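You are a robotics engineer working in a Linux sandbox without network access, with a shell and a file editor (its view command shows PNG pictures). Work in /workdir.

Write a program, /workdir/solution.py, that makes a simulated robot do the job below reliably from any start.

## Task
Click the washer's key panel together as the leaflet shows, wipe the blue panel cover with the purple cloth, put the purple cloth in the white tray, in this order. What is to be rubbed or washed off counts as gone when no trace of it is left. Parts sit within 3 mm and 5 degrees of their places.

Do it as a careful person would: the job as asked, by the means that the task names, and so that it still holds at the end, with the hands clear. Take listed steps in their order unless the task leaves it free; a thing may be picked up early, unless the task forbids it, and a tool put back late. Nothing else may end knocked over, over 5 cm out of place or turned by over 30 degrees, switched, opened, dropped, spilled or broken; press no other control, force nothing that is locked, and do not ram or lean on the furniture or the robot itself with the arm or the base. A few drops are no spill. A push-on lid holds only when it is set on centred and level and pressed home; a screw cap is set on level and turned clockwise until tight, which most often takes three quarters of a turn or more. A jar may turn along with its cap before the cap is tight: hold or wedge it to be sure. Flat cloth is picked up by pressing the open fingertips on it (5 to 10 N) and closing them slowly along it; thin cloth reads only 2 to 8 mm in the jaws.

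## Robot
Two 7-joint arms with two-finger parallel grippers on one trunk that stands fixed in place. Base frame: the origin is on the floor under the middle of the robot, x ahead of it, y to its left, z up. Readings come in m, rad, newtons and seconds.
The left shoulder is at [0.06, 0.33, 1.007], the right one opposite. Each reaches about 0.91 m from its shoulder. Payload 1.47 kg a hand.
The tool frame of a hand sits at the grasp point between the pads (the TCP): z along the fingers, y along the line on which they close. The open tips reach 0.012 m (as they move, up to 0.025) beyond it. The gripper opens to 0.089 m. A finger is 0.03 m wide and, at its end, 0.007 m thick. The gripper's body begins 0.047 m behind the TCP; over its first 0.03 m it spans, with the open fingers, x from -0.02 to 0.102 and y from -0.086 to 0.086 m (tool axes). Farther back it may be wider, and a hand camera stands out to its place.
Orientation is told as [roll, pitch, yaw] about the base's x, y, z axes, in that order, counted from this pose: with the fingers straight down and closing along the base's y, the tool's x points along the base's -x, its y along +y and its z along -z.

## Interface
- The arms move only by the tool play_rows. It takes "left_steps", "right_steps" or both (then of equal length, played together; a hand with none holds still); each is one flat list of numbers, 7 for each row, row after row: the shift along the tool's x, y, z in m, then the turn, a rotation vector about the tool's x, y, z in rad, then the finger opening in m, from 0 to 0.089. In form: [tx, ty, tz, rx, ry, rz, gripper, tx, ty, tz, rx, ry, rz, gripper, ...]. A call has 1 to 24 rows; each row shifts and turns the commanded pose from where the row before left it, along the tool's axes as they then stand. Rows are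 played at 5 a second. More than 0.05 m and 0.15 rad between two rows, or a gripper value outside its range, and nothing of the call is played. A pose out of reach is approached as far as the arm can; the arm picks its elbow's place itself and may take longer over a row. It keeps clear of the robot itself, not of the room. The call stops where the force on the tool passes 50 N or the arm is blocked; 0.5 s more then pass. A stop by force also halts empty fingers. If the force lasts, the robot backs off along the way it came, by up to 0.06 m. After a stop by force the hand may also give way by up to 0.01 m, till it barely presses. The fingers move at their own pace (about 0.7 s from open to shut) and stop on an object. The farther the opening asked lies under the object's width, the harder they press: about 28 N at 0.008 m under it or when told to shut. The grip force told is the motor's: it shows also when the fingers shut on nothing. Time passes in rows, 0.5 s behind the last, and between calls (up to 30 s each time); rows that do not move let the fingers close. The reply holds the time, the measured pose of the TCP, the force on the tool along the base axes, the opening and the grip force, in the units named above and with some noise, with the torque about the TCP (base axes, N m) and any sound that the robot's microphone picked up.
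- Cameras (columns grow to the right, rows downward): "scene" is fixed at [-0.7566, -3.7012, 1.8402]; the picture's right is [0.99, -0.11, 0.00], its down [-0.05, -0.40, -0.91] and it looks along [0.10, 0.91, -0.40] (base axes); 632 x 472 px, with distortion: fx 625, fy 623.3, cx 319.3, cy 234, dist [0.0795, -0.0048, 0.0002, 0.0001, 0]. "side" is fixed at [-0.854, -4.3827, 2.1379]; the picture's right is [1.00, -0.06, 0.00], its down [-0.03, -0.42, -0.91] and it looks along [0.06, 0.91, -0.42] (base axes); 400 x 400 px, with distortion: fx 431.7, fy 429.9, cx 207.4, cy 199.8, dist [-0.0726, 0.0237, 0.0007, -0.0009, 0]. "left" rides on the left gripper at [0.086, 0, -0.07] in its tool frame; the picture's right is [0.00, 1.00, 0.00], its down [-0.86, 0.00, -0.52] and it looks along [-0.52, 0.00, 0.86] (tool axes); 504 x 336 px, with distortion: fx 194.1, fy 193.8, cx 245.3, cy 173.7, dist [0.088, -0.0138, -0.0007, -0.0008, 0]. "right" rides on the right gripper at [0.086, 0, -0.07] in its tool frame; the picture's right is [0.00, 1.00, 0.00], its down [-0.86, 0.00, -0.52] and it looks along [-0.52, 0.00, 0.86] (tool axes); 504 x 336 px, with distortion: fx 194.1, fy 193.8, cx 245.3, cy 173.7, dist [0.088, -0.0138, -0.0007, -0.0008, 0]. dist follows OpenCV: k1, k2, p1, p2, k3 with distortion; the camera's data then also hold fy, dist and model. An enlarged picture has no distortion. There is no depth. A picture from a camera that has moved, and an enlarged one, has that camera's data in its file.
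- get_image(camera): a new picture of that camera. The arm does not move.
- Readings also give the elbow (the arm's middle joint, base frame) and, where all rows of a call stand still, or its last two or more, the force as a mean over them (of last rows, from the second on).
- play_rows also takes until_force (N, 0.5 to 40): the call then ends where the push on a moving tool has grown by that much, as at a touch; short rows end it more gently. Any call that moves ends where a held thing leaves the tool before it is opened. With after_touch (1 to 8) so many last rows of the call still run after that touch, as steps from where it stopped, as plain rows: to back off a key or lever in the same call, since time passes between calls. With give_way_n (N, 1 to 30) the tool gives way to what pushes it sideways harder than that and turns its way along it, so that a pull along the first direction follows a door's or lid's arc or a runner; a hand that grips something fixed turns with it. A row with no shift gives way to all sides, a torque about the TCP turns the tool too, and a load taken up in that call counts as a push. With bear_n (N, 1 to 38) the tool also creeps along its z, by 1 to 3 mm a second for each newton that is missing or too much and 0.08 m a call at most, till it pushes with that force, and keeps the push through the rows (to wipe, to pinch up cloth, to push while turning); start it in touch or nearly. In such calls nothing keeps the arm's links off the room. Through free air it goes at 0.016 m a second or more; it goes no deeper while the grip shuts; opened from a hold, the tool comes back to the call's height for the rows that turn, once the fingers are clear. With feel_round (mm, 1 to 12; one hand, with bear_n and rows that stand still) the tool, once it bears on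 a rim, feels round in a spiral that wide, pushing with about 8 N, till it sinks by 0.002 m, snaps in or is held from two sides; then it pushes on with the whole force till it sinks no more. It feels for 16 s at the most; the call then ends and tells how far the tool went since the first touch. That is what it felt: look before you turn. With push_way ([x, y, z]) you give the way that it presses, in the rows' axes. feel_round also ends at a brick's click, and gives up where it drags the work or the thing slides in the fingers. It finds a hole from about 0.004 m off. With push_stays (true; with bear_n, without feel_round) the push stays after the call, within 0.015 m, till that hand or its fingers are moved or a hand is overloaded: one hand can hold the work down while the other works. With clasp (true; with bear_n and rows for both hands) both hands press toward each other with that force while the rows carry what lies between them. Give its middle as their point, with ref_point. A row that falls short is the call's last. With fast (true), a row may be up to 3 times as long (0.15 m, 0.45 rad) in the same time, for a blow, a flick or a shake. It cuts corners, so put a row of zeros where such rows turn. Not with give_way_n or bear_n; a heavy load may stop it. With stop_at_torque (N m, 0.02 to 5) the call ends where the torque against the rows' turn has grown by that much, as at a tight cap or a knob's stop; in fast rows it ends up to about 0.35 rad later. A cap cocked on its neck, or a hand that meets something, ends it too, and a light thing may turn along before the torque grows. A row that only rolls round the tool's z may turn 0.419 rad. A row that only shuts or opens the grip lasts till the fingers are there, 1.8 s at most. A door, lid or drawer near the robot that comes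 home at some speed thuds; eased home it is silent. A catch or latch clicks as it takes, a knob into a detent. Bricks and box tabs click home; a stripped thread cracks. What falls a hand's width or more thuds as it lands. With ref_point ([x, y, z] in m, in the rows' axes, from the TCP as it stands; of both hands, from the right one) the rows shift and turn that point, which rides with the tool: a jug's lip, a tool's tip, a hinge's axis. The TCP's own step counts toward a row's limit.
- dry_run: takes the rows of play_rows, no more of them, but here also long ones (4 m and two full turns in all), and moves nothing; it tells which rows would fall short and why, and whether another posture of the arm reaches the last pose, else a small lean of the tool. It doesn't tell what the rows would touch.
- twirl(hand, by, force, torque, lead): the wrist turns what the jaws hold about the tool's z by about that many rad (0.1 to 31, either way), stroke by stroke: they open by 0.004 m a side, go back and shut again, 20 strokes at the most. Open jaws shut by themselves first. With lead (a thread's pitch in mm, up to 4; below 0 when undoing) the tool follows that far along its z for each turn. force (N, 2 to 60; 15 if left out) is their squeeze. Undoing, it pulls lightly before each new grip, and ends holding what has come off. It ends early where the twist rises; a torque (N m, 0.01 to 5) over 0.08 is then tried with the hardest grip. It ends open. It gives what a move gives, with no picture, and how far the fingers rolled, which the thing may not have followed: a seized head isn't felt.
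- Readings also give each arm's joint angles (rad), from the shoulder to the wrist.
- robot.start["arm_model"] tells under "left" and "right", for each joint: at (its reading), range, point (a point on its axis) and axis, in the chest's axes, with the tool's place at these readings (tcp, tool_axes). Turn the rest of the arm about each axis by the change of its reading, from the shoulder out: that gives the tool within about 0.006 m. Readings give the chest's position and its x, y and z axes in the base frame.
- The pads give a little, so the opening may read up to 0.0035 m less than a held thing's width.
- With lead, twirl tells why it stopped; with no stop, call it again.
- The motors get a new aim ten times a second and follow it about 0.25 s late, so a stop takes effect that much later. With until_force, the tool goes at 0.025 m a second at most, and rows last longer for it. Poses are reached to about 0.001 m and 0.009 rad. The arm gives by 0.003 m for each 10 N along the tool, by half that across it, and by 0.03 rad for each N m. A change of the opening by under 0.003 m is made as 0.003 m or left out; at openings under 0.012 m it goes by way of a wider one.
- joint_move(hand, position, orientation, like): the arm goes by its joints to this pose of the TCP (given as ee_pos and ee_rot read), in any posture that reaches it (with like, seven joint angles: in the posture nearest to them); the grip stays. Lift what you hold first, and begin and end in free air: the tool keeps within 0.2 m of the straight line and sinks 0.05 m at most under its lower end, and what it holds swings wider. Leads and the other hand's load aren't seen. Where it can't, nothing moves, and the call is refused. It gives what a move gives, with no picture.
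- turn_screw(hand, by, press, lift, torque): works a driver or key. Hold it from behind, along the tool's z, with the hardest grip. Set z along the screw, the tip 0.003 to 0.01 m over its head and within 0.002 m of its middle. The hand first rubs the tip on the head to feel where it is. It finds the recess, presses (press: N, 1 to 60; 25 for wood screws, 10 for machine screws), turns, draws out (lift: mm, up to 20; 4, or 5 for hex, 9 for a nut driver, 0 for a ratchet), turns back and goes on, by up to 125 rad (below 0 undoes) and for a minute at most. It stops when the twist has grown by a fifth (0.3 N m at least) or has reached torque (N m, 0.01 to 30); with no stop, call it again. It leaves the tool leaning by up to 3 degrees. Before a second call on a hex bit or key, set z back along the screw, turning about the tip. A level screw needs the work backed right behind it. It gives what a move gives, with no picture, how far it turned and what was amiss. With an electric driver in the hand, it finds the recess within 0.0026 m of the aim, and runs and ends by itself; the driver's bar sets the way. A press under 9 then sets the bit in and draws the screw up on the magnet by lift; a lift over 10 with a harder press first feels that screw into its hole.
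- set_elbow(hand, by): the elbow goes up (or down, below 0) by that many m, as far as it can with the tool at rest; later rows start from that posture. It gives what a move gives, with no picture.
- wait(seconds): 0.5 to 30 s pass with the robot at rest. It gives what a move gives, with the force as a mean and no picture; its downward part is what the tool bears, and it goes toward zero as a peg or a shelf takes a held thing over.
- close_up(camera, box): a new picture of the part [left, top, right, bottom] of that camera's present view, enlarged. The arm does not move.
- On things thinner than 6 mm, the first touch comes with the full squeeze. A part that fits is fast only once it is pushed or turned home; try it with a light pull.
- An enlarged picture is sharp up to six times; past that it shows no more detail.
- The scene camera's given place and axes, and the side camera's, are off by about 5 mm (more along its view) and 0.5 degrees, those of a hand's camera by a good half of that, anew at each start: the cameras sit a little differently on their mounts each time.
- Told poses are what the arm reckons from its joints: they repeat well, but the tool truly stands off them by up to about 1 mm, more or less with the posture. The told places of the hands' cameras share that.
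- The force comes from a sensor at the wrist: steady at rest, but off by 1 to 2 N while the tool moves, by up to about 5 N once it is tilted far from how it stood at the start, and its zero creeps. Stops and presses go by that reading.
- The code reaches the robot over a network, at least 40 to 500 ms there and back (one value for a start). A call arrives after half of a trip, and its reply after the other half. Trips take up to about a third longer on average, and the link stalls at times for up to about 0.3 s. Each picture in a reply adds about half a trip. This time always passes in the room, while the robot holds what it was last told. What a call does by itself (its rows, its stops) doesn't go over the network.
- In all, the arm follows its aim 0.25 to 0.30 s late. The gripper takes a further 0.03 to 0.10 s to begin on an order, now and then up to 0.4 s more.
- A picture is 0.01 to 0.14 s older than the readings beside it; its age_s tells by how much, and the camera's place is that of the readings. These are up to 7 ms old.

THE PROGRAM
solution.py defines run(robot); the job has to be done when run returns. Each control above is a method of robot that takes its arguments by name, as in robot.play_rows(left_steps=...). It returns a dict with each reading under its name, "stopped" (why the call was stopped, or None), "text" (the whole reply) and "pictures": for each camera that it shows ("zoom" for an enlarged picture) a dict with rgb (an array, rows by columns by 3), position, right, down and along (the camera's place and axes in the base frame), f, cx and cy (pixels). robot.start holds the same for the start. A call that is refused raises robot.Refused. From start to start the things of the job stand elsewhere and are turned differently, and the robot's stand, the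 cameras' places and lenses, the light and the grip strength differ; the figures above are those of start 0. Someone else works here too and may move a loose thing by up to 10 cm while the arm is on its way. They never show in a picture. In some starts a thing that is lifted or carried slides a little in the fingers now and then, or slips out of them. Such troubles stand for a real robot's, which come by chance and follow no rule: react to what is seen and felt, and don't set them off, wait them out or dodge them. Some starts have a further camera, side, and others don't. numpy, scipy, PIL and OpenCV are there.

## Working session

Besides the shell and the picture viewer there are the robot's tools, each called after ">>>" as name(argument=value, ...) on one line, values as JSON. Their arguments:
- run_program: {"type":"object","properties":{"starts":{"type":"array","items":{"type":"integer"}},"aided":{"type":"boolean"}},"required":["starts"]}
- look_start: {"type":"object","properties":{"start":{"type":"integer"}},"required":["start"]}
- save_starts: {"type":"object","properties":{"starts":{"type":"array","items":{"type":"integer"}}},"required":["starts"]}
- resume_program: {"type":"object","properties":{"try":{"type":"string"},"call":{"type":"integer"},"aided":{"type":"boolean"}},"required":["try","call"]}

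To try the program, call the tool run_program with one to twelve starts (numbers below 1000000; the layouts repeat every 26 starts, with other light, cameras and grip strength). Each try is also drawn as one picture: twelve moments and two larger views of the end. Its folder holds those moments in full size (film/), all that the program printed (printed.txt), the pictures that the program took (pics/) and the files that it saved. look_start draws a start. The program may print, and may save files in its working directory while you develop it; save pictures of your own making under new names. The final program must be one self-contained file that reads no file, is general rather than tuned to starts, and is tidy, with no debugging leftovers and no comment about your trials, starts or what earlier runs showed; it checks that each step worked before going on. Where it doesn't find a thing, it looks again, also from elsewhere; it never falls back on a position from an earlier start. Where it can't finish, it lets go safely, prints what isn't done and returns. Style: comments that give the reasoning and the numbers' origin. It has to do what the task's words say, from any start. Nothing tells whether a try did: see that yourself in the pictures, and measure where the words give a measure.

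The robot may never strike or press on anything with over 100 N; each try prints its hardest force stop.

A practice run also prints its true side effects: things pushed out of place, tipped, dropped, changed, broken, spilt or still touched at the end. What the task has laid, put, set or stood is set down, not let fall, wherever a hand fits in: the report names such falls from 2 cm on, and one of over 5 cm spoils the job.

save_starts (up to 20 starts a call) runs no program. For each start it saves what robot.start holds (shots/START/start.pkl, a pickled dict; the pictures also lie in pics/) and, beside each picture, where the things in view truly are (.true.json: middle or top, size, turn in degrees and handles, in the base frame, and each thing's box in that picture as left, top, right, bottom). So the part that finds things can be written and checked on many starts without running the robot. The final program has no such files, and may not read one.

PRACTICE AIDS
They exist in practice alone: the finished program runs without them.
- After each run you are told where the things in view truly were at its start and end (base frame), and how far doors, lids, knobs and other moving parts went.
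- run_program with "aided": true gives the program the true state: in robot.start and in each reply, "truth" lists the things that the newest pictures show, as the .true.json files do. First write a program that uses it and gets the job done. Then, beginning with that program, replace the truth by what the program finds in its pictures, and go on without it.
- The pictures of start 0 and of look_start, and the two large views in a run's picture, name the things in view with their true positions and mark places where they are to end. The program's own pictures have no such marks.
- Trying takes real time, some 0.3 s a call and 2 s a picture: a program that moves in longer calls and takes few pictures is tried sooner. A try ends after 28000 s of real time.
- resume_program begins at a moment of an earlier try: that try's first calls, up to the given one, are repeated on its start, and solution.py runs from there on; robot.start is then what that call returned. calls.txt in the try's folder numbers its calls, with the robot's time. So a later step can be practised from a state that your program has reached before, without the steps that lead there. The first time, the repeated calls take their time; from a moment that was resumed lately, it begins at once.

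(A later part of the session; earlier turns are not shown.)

View /workdir/pics/a.png

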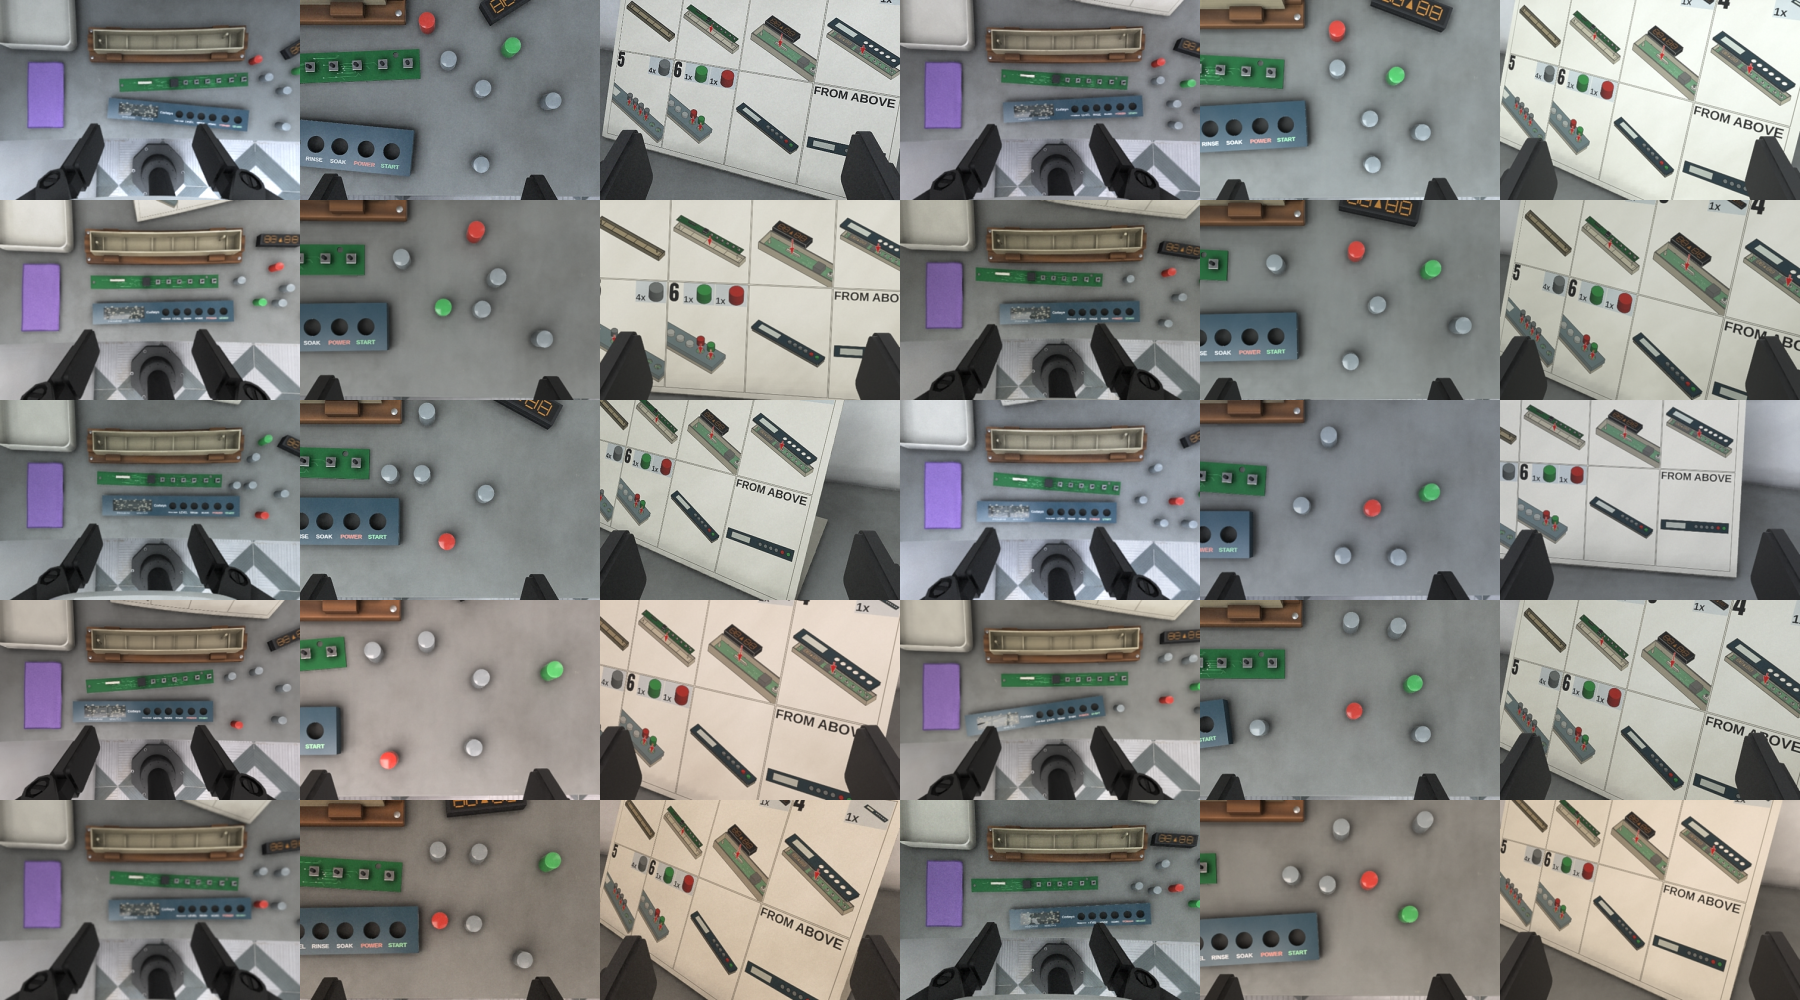

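```bash
cd /workdir; ls; ls dev runs; cat dev/vis.py
```

```text
dev
lay.py
pics
runs
shots
solution.py
start0
dev:
base.py
comp.py
dims.py
ex1.py
ex10.py
ex11.py
ex12.py
ex13.py
ex2.py
ex3.py
ex4.py
ex5.py
ex6.py
ex7.py
ex8.py
ex9.py
hand.py
hand_old.py
kin.py
mounts006.pkl
ortho.py
sheet.py
t1.py
t2.py
vis.py

runs:
002_start1
004_start0
005_start0
006_start1
007_start1
008_start1
009_start1
010_start1
011_start1
012_start1
013_start1
014_start1
015_start1
016_start1
017_start26
017_start27
018_start28
018_start29
018_start30
018_start31
018_start32
018_start33
018_start34
018_start35
018_start36
018_start37
import numpy as np, cv2
from scipy.spatial import ConvexHull
from scipy.spatial.transform import Rotation as Rot
D = np.radians
MM = 0.001
def rv(v): return Rot.from_rotvec(v).as_matrix()
def rz(a): return rv([0, 0, a])
def unit(v): return v / np.linalg.norm(v, axis=-1, keepdims=True)
CAM_P = np.array([0.086, 0, -0.07])
CAM_R = Rot.from_matrix(np.array([[0, 1, 0], [-0.856, 0, -0.517], [-0.517, 0, 0.856]]).T).as_matrix()
def tip_reach(gap): return -0.030 + np.sqrt(0.055**2 - (gap/2 - 0.0089)**2)
CHANNELS = dict(light=(1/3, 1/3, 1/3), dark=(-1/3, -1/3, -1/3), green=(-.5, 1, -.5), ungreen=(.5, -1, .5), blue=(-1, 0, 1), unblue=(1, 0, -1),
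                red=(1, -.5, -.5), beige=(0, 1, 0), orange=(1, 0, -1))
class Shot:
    def __init__(s, pic, gap, mount=np.zeros(6)):
        s.rgb = pic['rgb'].astype(np.float32); s.gap = gap
        s.f = np.array([pic['f'], pic.get('fy', pic['f'])]); s.c = np.array([pic['cx'], pic['cy']])
        s.dist = np.array(pic.get('dist', np.zeros(5)), float)
        s.toldR = Rot.from_matrix(np.column_stack([pic['right'], pic['down'], pic['along']])).as_matrix()
        s.toldp = np.array(pic['position'], float)
        s.mount(mount); s._ch = {}
    def mount(s, m):
        s.R = s.toldR @ rv(m[3:]); s.p = s.toldp + s.toldR @ m[:3]
        s.hulls = []
        tip = tip_reach(s.gap)
        for sg in (1, -1):
            pts = [(x, sg*(s.gap/2+y), tip+z) for x in (-.016, .016) for y, z in ((-.001, .001), (.009, .001), (-.001, -.06), (.022, -.03), (.04, -.045), (.045, -.06))]
            q = ((np.array(pts) - CAM_P) @ CAM_R - m[:3]) @ rv(m[3:])
            s.hulls.append(ConvexHull(q[:, :2]/q[:, 2:]).equations)
    def rays(s, P):
        q = (P - s.p) @ s.R
        return q[..., :2]/np.maximum(q[..., 2:], 1e-3), q[..., 2]
    def project(s, P):
        xy, z = s.rays(P); x, y = xy[..., 0], xy[..., 1]
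        k1, k2, p1, p2, _ = s.dist; r2 = np.minimum(x*x+y*y, 3.5); k = 1+k1*r2+k2*r2*r2
        return np.stack([x*k+2*p1*x*y+p2*(r2+2*x*x), y*k+p1*(r2+2*y*y)+2*p2*x*y], -1)*s.f + s.c
    def sees(s, P, margin=0.0, border=2):
        xy, z = s.rays(P); uv = s.project(P); h, w = s.rgb.shape[:2]
        ok = (z > 0.02) & (uv[..., 0] > border) & (uv[..., 0] < w-1-border) & (uv[..., 1] > border) & (uv[..., 1] < h-1-border)
        for e in s.hulls:
            ok &= (xy @ e[:, :2].T + e[:, 2]).max(-1) > margin/np.maximum(z, 0.02)
        return ok
    def channel(s, name):
        if name not in s._ch: s._ch[name] = s.rgb @ np.array(CHANNELS[name], np.float32)
        return s._ch[name]
def rect(u, v, du, dv, w): return np.array([[u-du/2, v-dv/2, w], [u+du/2, v-dv/2, w], [u+du/2, v+dv/2, w], [u-du/2, v+dv/2, w]])*MM
def ring(u, v, d, w, n=32):
    a = np.arange(n)*2*np.pi/n
    return np.column_stack([u+d/2*np.cos(a), v+d/2*np.sin(a), np.full(n, w)])*MM
class Shape:
    def __init__(s, name, channel, *loops):
        s.name, s.channel, s.solid, s.V = name, channel, len(loops) > 1, np.vstack(loops)
    def contour(s, eye, step):
        V = s.V
        if s.solid:
            axis = unit(np.clip(eye, V.min(0), V.max(0)) - eye)
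            a = unit(np.cross(axis, [0.31, 0.83, 0.46])); b = np.cross(a, axis)
            q = V - eye
            V = V[ConvexHull(np.column_stack([q @ a, q @ b])/(q @ axis)[:, None]).vertices]
        E = np.roll(V, -1, 0) - V; L = np.linalg.norm(E, axis=1); cum = np.r_[0, np.cumsum(L)]
        n = max(16, int(cum[-1]/step)); at = (np.arange(n)+.5)*cum[-1]/n
        i = np.searchsorted(cum, at)-1
        return V[i] + E[i]*((at-cum[i])/L[i])[:, None], E[i]/L[i][:, None]
def find_edges(shapes, R, t, shot, reach):
    out = []
    eye = R.T @ (shot.p - t)
    for k, sh in enumerate(shapes):
        P, T = sh.contour(eye, 0.002 if np.ptp(sh.V[:, 0]) > 0.05 else 0.001)
        W = P @ R.T + t
        ok = shot.sees(W, reach*0.7, 4)
        if ok.sum() < 2: continue
        P, W, T = P[ok], W[ok], T[ok]
        uv = shot.project(W); tg = unit(shot.project(W + T @ R.T*1e-4) - uv); nm = np.column_stack([-tg[:, 1], tg[:, 0]])
        scale = shot.f[0]/shot.rays(W)[1]
        r = np.maximum(reach*scale, 2.0)
        m = int(min(np.ceil(r.max()*2), 40)); s = np.linspace(-1, 1, 2*m+1)[None]*(r[:, None])
        d = np.maximum(0.75, r[:, None]/m)
        img = shot.rgb if sh.channel == 'any' else shot.channel(sh.channel)
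        def at(o):
            acc = 0
            for a in (-1.5, 0, 1.5):
                q = (uv[:, None] + nm[:, None]*o[..., None] + a*tg[:, None]).astype(np.float32)
                acc = acc + cv2.remap(img, q[..., 0], q[..., 1], cv2.INTER_CUBIC, borderMode=cv2.BORDER_REPLICATE)
            return acc/3
        g = at(s-d) - at(s+d)
        if g.ndim == 3: g = np.sqrt((g**2).mean(-1))
        peak = (g[:, 1:-1] >= g[:, :-2]) & (g[:, 1:-1] >= g[:, 2:])
        j = np.argmax(np.where(peak, g[:, 1:-1]*np.exp(-0.5*(s[:, 1:-1]/r[:, None])**2), -1e3), 1)+1
        i = np.arange(len(j)); g0, g1, g2 = g[i, j-1], g[i, j], g[i, j+1]
        off = s[i, j] + np.clip(0.5*(g0-g2)/np.minimum(g0-2*g1+g2, -1e-6), -1, 1)*r/m
        good = peak[i, j-1] & (g1 > 3)
        out.append(dict(P=P, uv=uv+nm*off[:, None], nm=nm, scale=scale, g=np.where(good, g1, 0), k=np.full(len(P), k)))
    return {key: np.concatenate([o[key] for o in out]) for key in out[0]} if out else None
class Fit: pass
def fit(shapes, R, t, shots, sigma, reaches=(5, 3, 1.5, 0.8)):
    R0, t0, x = R, t, np.zeros(6)
    def pose(x): return rv(x[3:]) @ R0, t0 + x[:3]
    prior = np.diag(1/np.array(sigma)**2)
    for reach in reaches:
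        found = [(sh, find_edges(shapes, *pose(x), sh, reach*MM)) for sh in shots]
        found = [(sh, e) for sh, e in found if e is not None]
        if not found: return None
        def resid(x):
            R, t = pose(x)
            return np.concatenate([((sh.project(e['P'] @ R.T + t) - e['uv'])*e['nm']).sum(1)/e['scale'] for sh, e in found])
        g = np.concatenate([e['g'] for _, e in found]); px = 1/np.concatenate([e['scale'] for _, e in found])
        noise = np.hypot(0.25*px, 0.00005)
        for it in range(5):
            r = resid(x)
            if it % 3 == 0: J = np.column_stack([(resid(x+1e-5*d)-r)/1e-5 for d in np.eye(6)])
            c = np.maximum(reach*MM*(0.6, 0.4, 0.3, 0.2, 0.2)[it], 1.5*noise)
            w = np.minimum(g/12, 1)/(1+(r/c)**2)**2/noise**2/4
            H = J.T @ (J*w[:, None])
            x = x - np.linalg.solve(H+prior, J.T @ (w*r) + prior @ x)
    f = Fit(); f.R, f.t = pose(x); f.H = H; f.r = resid(x); f.found = found; f.g = g
    f.good = (g > 0) & (np.abs(f.r) < np.maximum(0.0004, 0.6*px)); f.share = f.good.mean(); f.n = int(f.good.sum())
    f.k = np.concatenate([e['k'] for _, e in found]); f.P = np.concatenate([e['P'] for _, e in found])
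    return f
def draw(shapes, R, t, shot, f=None, k=2):
    im = cv2.resize(shot.rgb.astype(np.uint8)[:, :, ::-1], None, fx=k, fy=k, interpolation=cv2.INTER_CUBIC)
    for sh in shapes:
        P, _ = sh.contour(R.T @ (shot.p-t), 0.002); W = P @ R.T + t
        for (u, v), ok in zip(shot.project(W), shot.sees(W)):
            if abs(u) < 2000 and abs(v) < 2000: cv2.circle(im, (int(round(((u+.5)*k-.5)*8)), int(round(((v+.5)*k-.5)*8))), 6, (0, 255, 255) if ok else (0, 0, 255), -1, cv2.LINE_AA, 3)
    return im
KEYS = (10, 40, 70, 100, 133, 165)
COVER = [Shape('out', 'blue', rect(0, 0, 381, 57, 14))] + [Shape(f'h{i}', 'unblue', ring(u, 0, 21, 14)) for i, u in enumerate(KEYS)]
BOARD = [Shape('out', 'green', rect(0, 0, 360, 38, 0), rect(0, 0, 360, 38, 1.6)),
         Shape('hl', 'ungreen', ring(-172, 0, 7.2, 1.6)), Shape('hr', 'ungreen', ring(149, 12.5, 7.2, 1.6)),
         Shape('relay', 'ungreen', rect(-22.8, 0, 21.8, 21.8, 1.6), rect(-22.8, 0, 21.8, 21.8, 14.6)),
         Shape('head', 'ungreen', rect(-105, 5, 40, 6, 1.6), rect(-105, 5, 40, 6, 5), rect(-105, 5, 37.6, 3.6, 6.2))] + \
        [Shape(f's{i}', 'ungreen', rect(u, 0, 12, 12, 6.6)) for i, u in enumerate(KEYS)]
SHELL = [Shape('out', 'beige', rect(0, 0, 374, 50, 24)), Shape('in', 'dark', rect(0, 0, 368, 44, 24)),
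         Shape('pl', 'light', ring(-172, 0, 6, 21.3)), Shape('pr', 'light', ring(149, 12.5, 6, 21.3))]
DISPLAY = [Shape('out', 'dark', rect(0, 0, 100, 28, 0), rect(0, 0, 100, 28, 12)),
           Shape('tri', 'orange', np.array([[-6.9, -6.7, 12], [2.1, -6.7, 12], [-2.4, 5.6, 12]])*MM)] + \
          [Shape('cell', 'blue', rect(u, v, 10.5, 6.05, 12)) for u in (-34.25, -18.7, 14.05, 31.45) for v in (-3.9, 3.85)]
CAP = [Shape('out', 'any', ring(0, 0, 18.8, 0), ring(0, 0, 20, 0.8), ring(0, 0, 20, 18.2), ring(0, 0, 19.2, 18.7), ring(0, 0, 6, 20)), Shape('top', 'any', ring(0, 0, 19.7, 18.4))]
DIGITS = DISPLAY[1:]
from scipy.optimize import least_squares
def hand_eye(obs, sp=0.0003, sr=D(0.1)):
    R0, t0 = obs[0][2].R, obs[0][2].t
    Ws = []
    for Rc, pc, f in obs:
        A = np.eye(6); d = f.t - (pc - Rc @ CAM_R.T @ CAM_P); A[:3, 3:] = np.array([[0, d[2], -d[1]], [-d[2], 0, d[0]], [d[1], -d[0], 0]])
        C = 9*np.linalg.inv(f.H + np.eye(6)) + A @ np.diag([sp**2]*3+[sr**2]*3) @ A.T
        Ws.append(np.linalg.cholesky(np.linalg.inv(C)).T)
    def res(x, raw=False):
        R, t = rv(x[9:]) @ R0, t0 + x[6:9]; out = []
        for (Rc, pc, f), W in zip(obs, Ws):
            B = Rc @ rv(x[3:6]).T @ Rc.T
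            e = np.r_[B @ (t - pc - Rc @ x[:3]) + pc - f.t, Rot.from_matrix(B @ R @ f.R.T).as_rotvec()]
            out.append(e if raw else W @ e)
        return np.array(out) if raw else np.r_[np.concatenate(out), x[:3]/0.005, x[3:6]/D(0.6)]
    s = least_squares(res, np.zeros(12), x_scale=1e-3)
    return s.x[:6], rv(s.x[9:]) @ R0, t0 + s.x[6:9], res(s.x, True), np.sqrt(np.diag(np.linalg.inv(s.jac.T @ s.jac)))
```

```bash
cd /workdir; cat dev/hand.py; cat dev/ex13.py
```

```text
import pickle
np.set_printoptions(suppress=True, linewidth=170, precision=4)
UP = np.array([0, 0, 1.0])
norm = np.linalg.norm
def told_rot(rpy): return Rot.from_euler('xyz', rpy).as_matrix() @ np.diag([-1.0, 1.0, -1.0])
def attitude(heading=0.0, tilt=0.0): return rz(heading) @ rv([0, -tilt, 0]) @ np.diag([1.0, -1.0, -1.0])
def yaw_of(R): return np.arctan2(R[1, 0], R[0, 0])
def angle(A, B): return Rot.from_matrix(A @ B.T).magnitude()
def show(R, t): return f"{(t*1000).round(2)} {np.degrees(Rot.from_matrix(R).as_euler('xyz')).round(2)}"
SHOTS = []
def keep(name, pic, last=None):
    SHOTS.append((name, pic, last)); pickle.dump(SHOTS, open('shots.pkl', 'wb'))
class Hand:
    def __init__(s, robot, side):
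        s.r, s.side, s.mount = robot, side, np.zeros(6)
        s.read(robot.start); s.aim = 0.089 if s.gap > 0.085 else s.gap; s.cp, s.cR = s.p, s.R
        s.shoulder = np.array([0.06, 0.33 if side == 'left' else -0.33, 1.007])
    def read(s, r):
        s.last = r; s.p = np.array(r[s.side+'_ee_pos']); s.R = told_rot(r[s.side+'_ee_rot'])
        s.gap = r[s.side+'_finger_gap']; s.force = np.array(r[s.side+'_wrist_force']); s.torque = np.array(r[s.side+'_torque'])
        s.notes = [l for l in r['text'].split('\n') if not l.startswith(('left_', 'right_', 'chest', 'time', 'head pan')) and 'joints allow' not in l]
        return r
    def say(s, tag=''): print(f'  [{tag}] t={s.last["time"]} p={(s.p*1000).round(1)} dc={((s.p-s.cp)*1000).round(1)} dr={np.degrees(Rot.from_matrix(s.R@s.cR.T).as_rotvec()).round(1)} gap={s.gap} F={s.force} T={s.torque}', [n[:230] if 'as much as' not in n else n[:17] for n in s.notes] or '')
    def rows(s, p, R, step=0.045, ang=0.14):
        r = Rot.from_matrix(s.cR.T @ R).as_rotvec(); d = np.array(p) - s.cp
        n = int(max(1, np.ceil(norm(d)/step-1e-6), np.ceil(norm(r)/ang)))
        return [[*((s.cR @ rv(r*i/n)).T @ d/n), *(r/n), s.aim] for i in range(n)]
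    def still(s, n): return [[0, 0, 0, 0, 0, 0, s.aim]]*n
    def play(s, rows, **k):
        for i in range(0, len(rows), 24):
            part = rows[i:i+24]
            s.read(s.r.play_rows(**{s.side+'_steps': [float(v) for r in part for v in r]}, **k))
            for r in part: s.cp, s.cR = s.cp + s.cR @ r[:3], s.cR @ rv(r[3:6])
            if s.last['stopped']:
                s.cp, s.cR = s.p, s.R
                return False
        return True
    def go(s, p=None, R=None, gap=None, step=0.045):
        p = s.cp if p is None else np.array(p); R = s.cR if R is None else R; s.aim = s.aim if gap is None else gap
        s.play(s.rows(p, R, step) + s.still(3))
        if s.notes or norm(s.p-p) > 0.0025: s.say('go')
        else: s.learn(0.5)
    def learn(s, k):
        s.cp = s.cp + k*(s.p - s.cp); s.cR = rv(k*Rot.from_matrix(s.R @ s.cR.T).as_rotvec()) @ s.cR
    def settle(s, p, R):
        "Come to a near pose by a small detour that moves every joint."
        s.play(s.rows(p + UP*0.006, R @ rv(D([1, 1, 2.0]))) + s.still(1) + s.rows_from(p + UP*0.006, R @ rv(D([1, 1, 2.0])), p, R) + s.still(3)); s.learn(0.5)
    def rows_from(s, p0, R0, p, R):
        keep_ = s.cp, s.cR; s.cp, s.cR = p0, R0; rows = s.rows(p, R); s.cp, s.cR = keep_
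        return rows
    def tcp_for(s, goal):
        Rt = goal[0] @ s.held[0].T; return goal[1] - Rt @ s.held[1], Rt
    def shift(s, d, step=0.005, R=None):
        s.play(s.rows(s.cp + d, s.cR if R is None else R, step) + s.still(3))
        if s.notes: s.say('shift')
    def touch(s, depth, newtons=3, step=0.002):
        return not s.play(s.rows(s.cp - UP*depth, s.cR, step), until_force=newtons)
    def give(s):
        out = unit((s.p - s.shoulder)*[1, 1, 0]); side = np.cross(UP, out); r = norm((s.p - s.shoulder)[:2])
        k = (r/0.72)**1.3
        return MM*k*(0.6*np.outer(out, out) + 0.7*np.outer(side, side) + 0.97*np.outer(UP, UP) + 0.33*(np.outer(out, UP) + np.outer(UP, out)))
    def press(s, *levels):
        s.play(s.still(3)); zero = s.force; cp0, p0 = s.cp, s.p
        for n in levels:
            s.play(s.rows(s.cp - s.give() @ (UP*n - (s.force - zero)), s.cR, 0.003) + s.still(3)); s.say(f'press {n}')
        s.shift(s.give() @ (s.force - zero)); s.say('eased')
    def grip(s, gap): s.aim = gap; s.play(s.still(4))
    def wait(s, t=0.5): s.read(s.r.wait(seconds=t))
    def now(s): return s.R @ s.held[0], s.p + s.R @ s.held[1]
    def hold(s, pose): s.held = (s.R.T @ pose[0], s.R.T @ (pose[1]-s.p))
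    def bring(s, goal, **k):
        Rt = goal[0] @ s.held[0].T; s.go(goal[1] - Rt @ s.held[1], Rt, **k)
    def turn_home(s):
        q = s.last[s.side+'_joint angles'][6]
        s.play([[0, 0, 0, 0, 0, -np.sign(q)*(1 if s.side == 'right' else -1)*np.pi/8, s.aim]]*8 + s.still(3))
    def view(s, target, dist, heading=0.0, tilt=D(31), **k):
        R = attitude(heading, tilt); s.go(np.array(target) - R @ (CAM_P + dist*CAM_R[:, 2]), R, **k)
    def look(s, name, spots=(), wide=True):
        pic = s.r.get_image(camera=s.side)['pictures'][s.side]; keep(name, pic, dict(gap=s.gap, mount=s.mount, side=s.side))
        out = [Shot(pic, s.gap, s.mount)]
        for i, (P, h) in enumerate(spots):
            u, v = out[0].project(np.array(P)); u = np.clip(u, h, 504-h); v = np.clip(v, h*2/3, 336-h*2/3)
            z = s.r.close_up(camera=s.side, box=[int(u-h), int(v-h*2/3), int(u+h), int(v+h*2/3)])['pictures']['zoom']
            keep(f'{name}_{i}', z, dict(gap=s.gap, mount=s.mount, side=s.side)); out.append(Shot(z, s.gap, s.mount))
        return out
def truth(robot, name, r=None): return [t for t in (r or robot.start)['truth'] if t['name'] == name]
def tpose(t): return rz(D(t['yaw'])), np.array([t['centre'][0], t['centre'][1], t['foot_top_z'][0]])
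def at(pose, u=0, v=0, w=0): return pose[1] + pose[0] @ np.array([u, v, w])*MM
def rel(a, b): return a[0].T @ b[0], a[0].T @ (b[1]-a[1])
FREE = [.01, .01, .01, .05, .05, .05]
FLAT = [.01, .01, .002, .004, .004, .05]
def pinch(R, gap, corner):
    "TCP that puts the finger's lowest edge at the given point"
    return np.array(corner) - R @ np.array([-0.015, 0, tip_reach(gap)])
def flat(f): return rz(yaw_of(f.R)), f.t
def servo(H, shapes, goal, name, spots, sigma=FREE, n=4, tol=0.0003, atol=D(0.2)):
    for i in range(n):
        b = H.now(); f = fit(shapes, *b, H.look(f'{name}{i}', [(at(b, *s[:3]), s[3]) for s in spots]), sigma)
        print(name, 'expected', show(*rel(goal, b)), 'seen', show(*rel(goal, (f.R, f.t))), round(f.share, 2), f.n)
        H.hold((f.R, f.t))
        if norm(f.t-goal[1]) < tol and angle(f.R, goal[0]) < atol or i == n-1: break
        H.settle(*H.tcp_for(goal))
def hands(robot):
    R = Hand(robot, 'right'); L = Hand(robot, 'left')
    L.mount = np.r_[np.array([-2.43, -1.27, -1.47])*MM, D([-0.08, 0, 0.1])]; R.mount = np.r_[np.array([0.98, 0.03, 7.37])*MM, D([-0.01, 0.22, 0.12])]
    return L, R
def run(robot):
    R = Hand(robot, 'right'); L = Hand(robot, 'left')
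    T = list(robot.start['truth'])
    L.turn_home(); R.turn_home()
    for i, (x, y) in enumerate(((0.60, 0.10), (0.72, 0.28))):
        L.view([x, y, 0.74], 0.34); L.look(f'L{i}', [([0.57, 0.2, 0.75], 126)] if i == 0 else []); L.wait(); T += L.last['truth']
    L.go([0.5, 0.3, 0.95], attitude(0, D(15)))
    for i, (x, y) in enumerate(((0.58, -0.2), (0.70, -0.22))):
        R.view([x, y, 0.74], 0.30); R.look(f'R{i}', [([x+0.04, y-0.02, 0.74], 126)]); R.wait(); T += R.last['truth']
    R.view([0.97, -0.07, 0.85], 0.36, D(15), D(90)); R.look('leaf', [([0.97, -0.07, 0.82], 110)])
    pickle.dump(T, open('truth.pkl', 'wb'))
```

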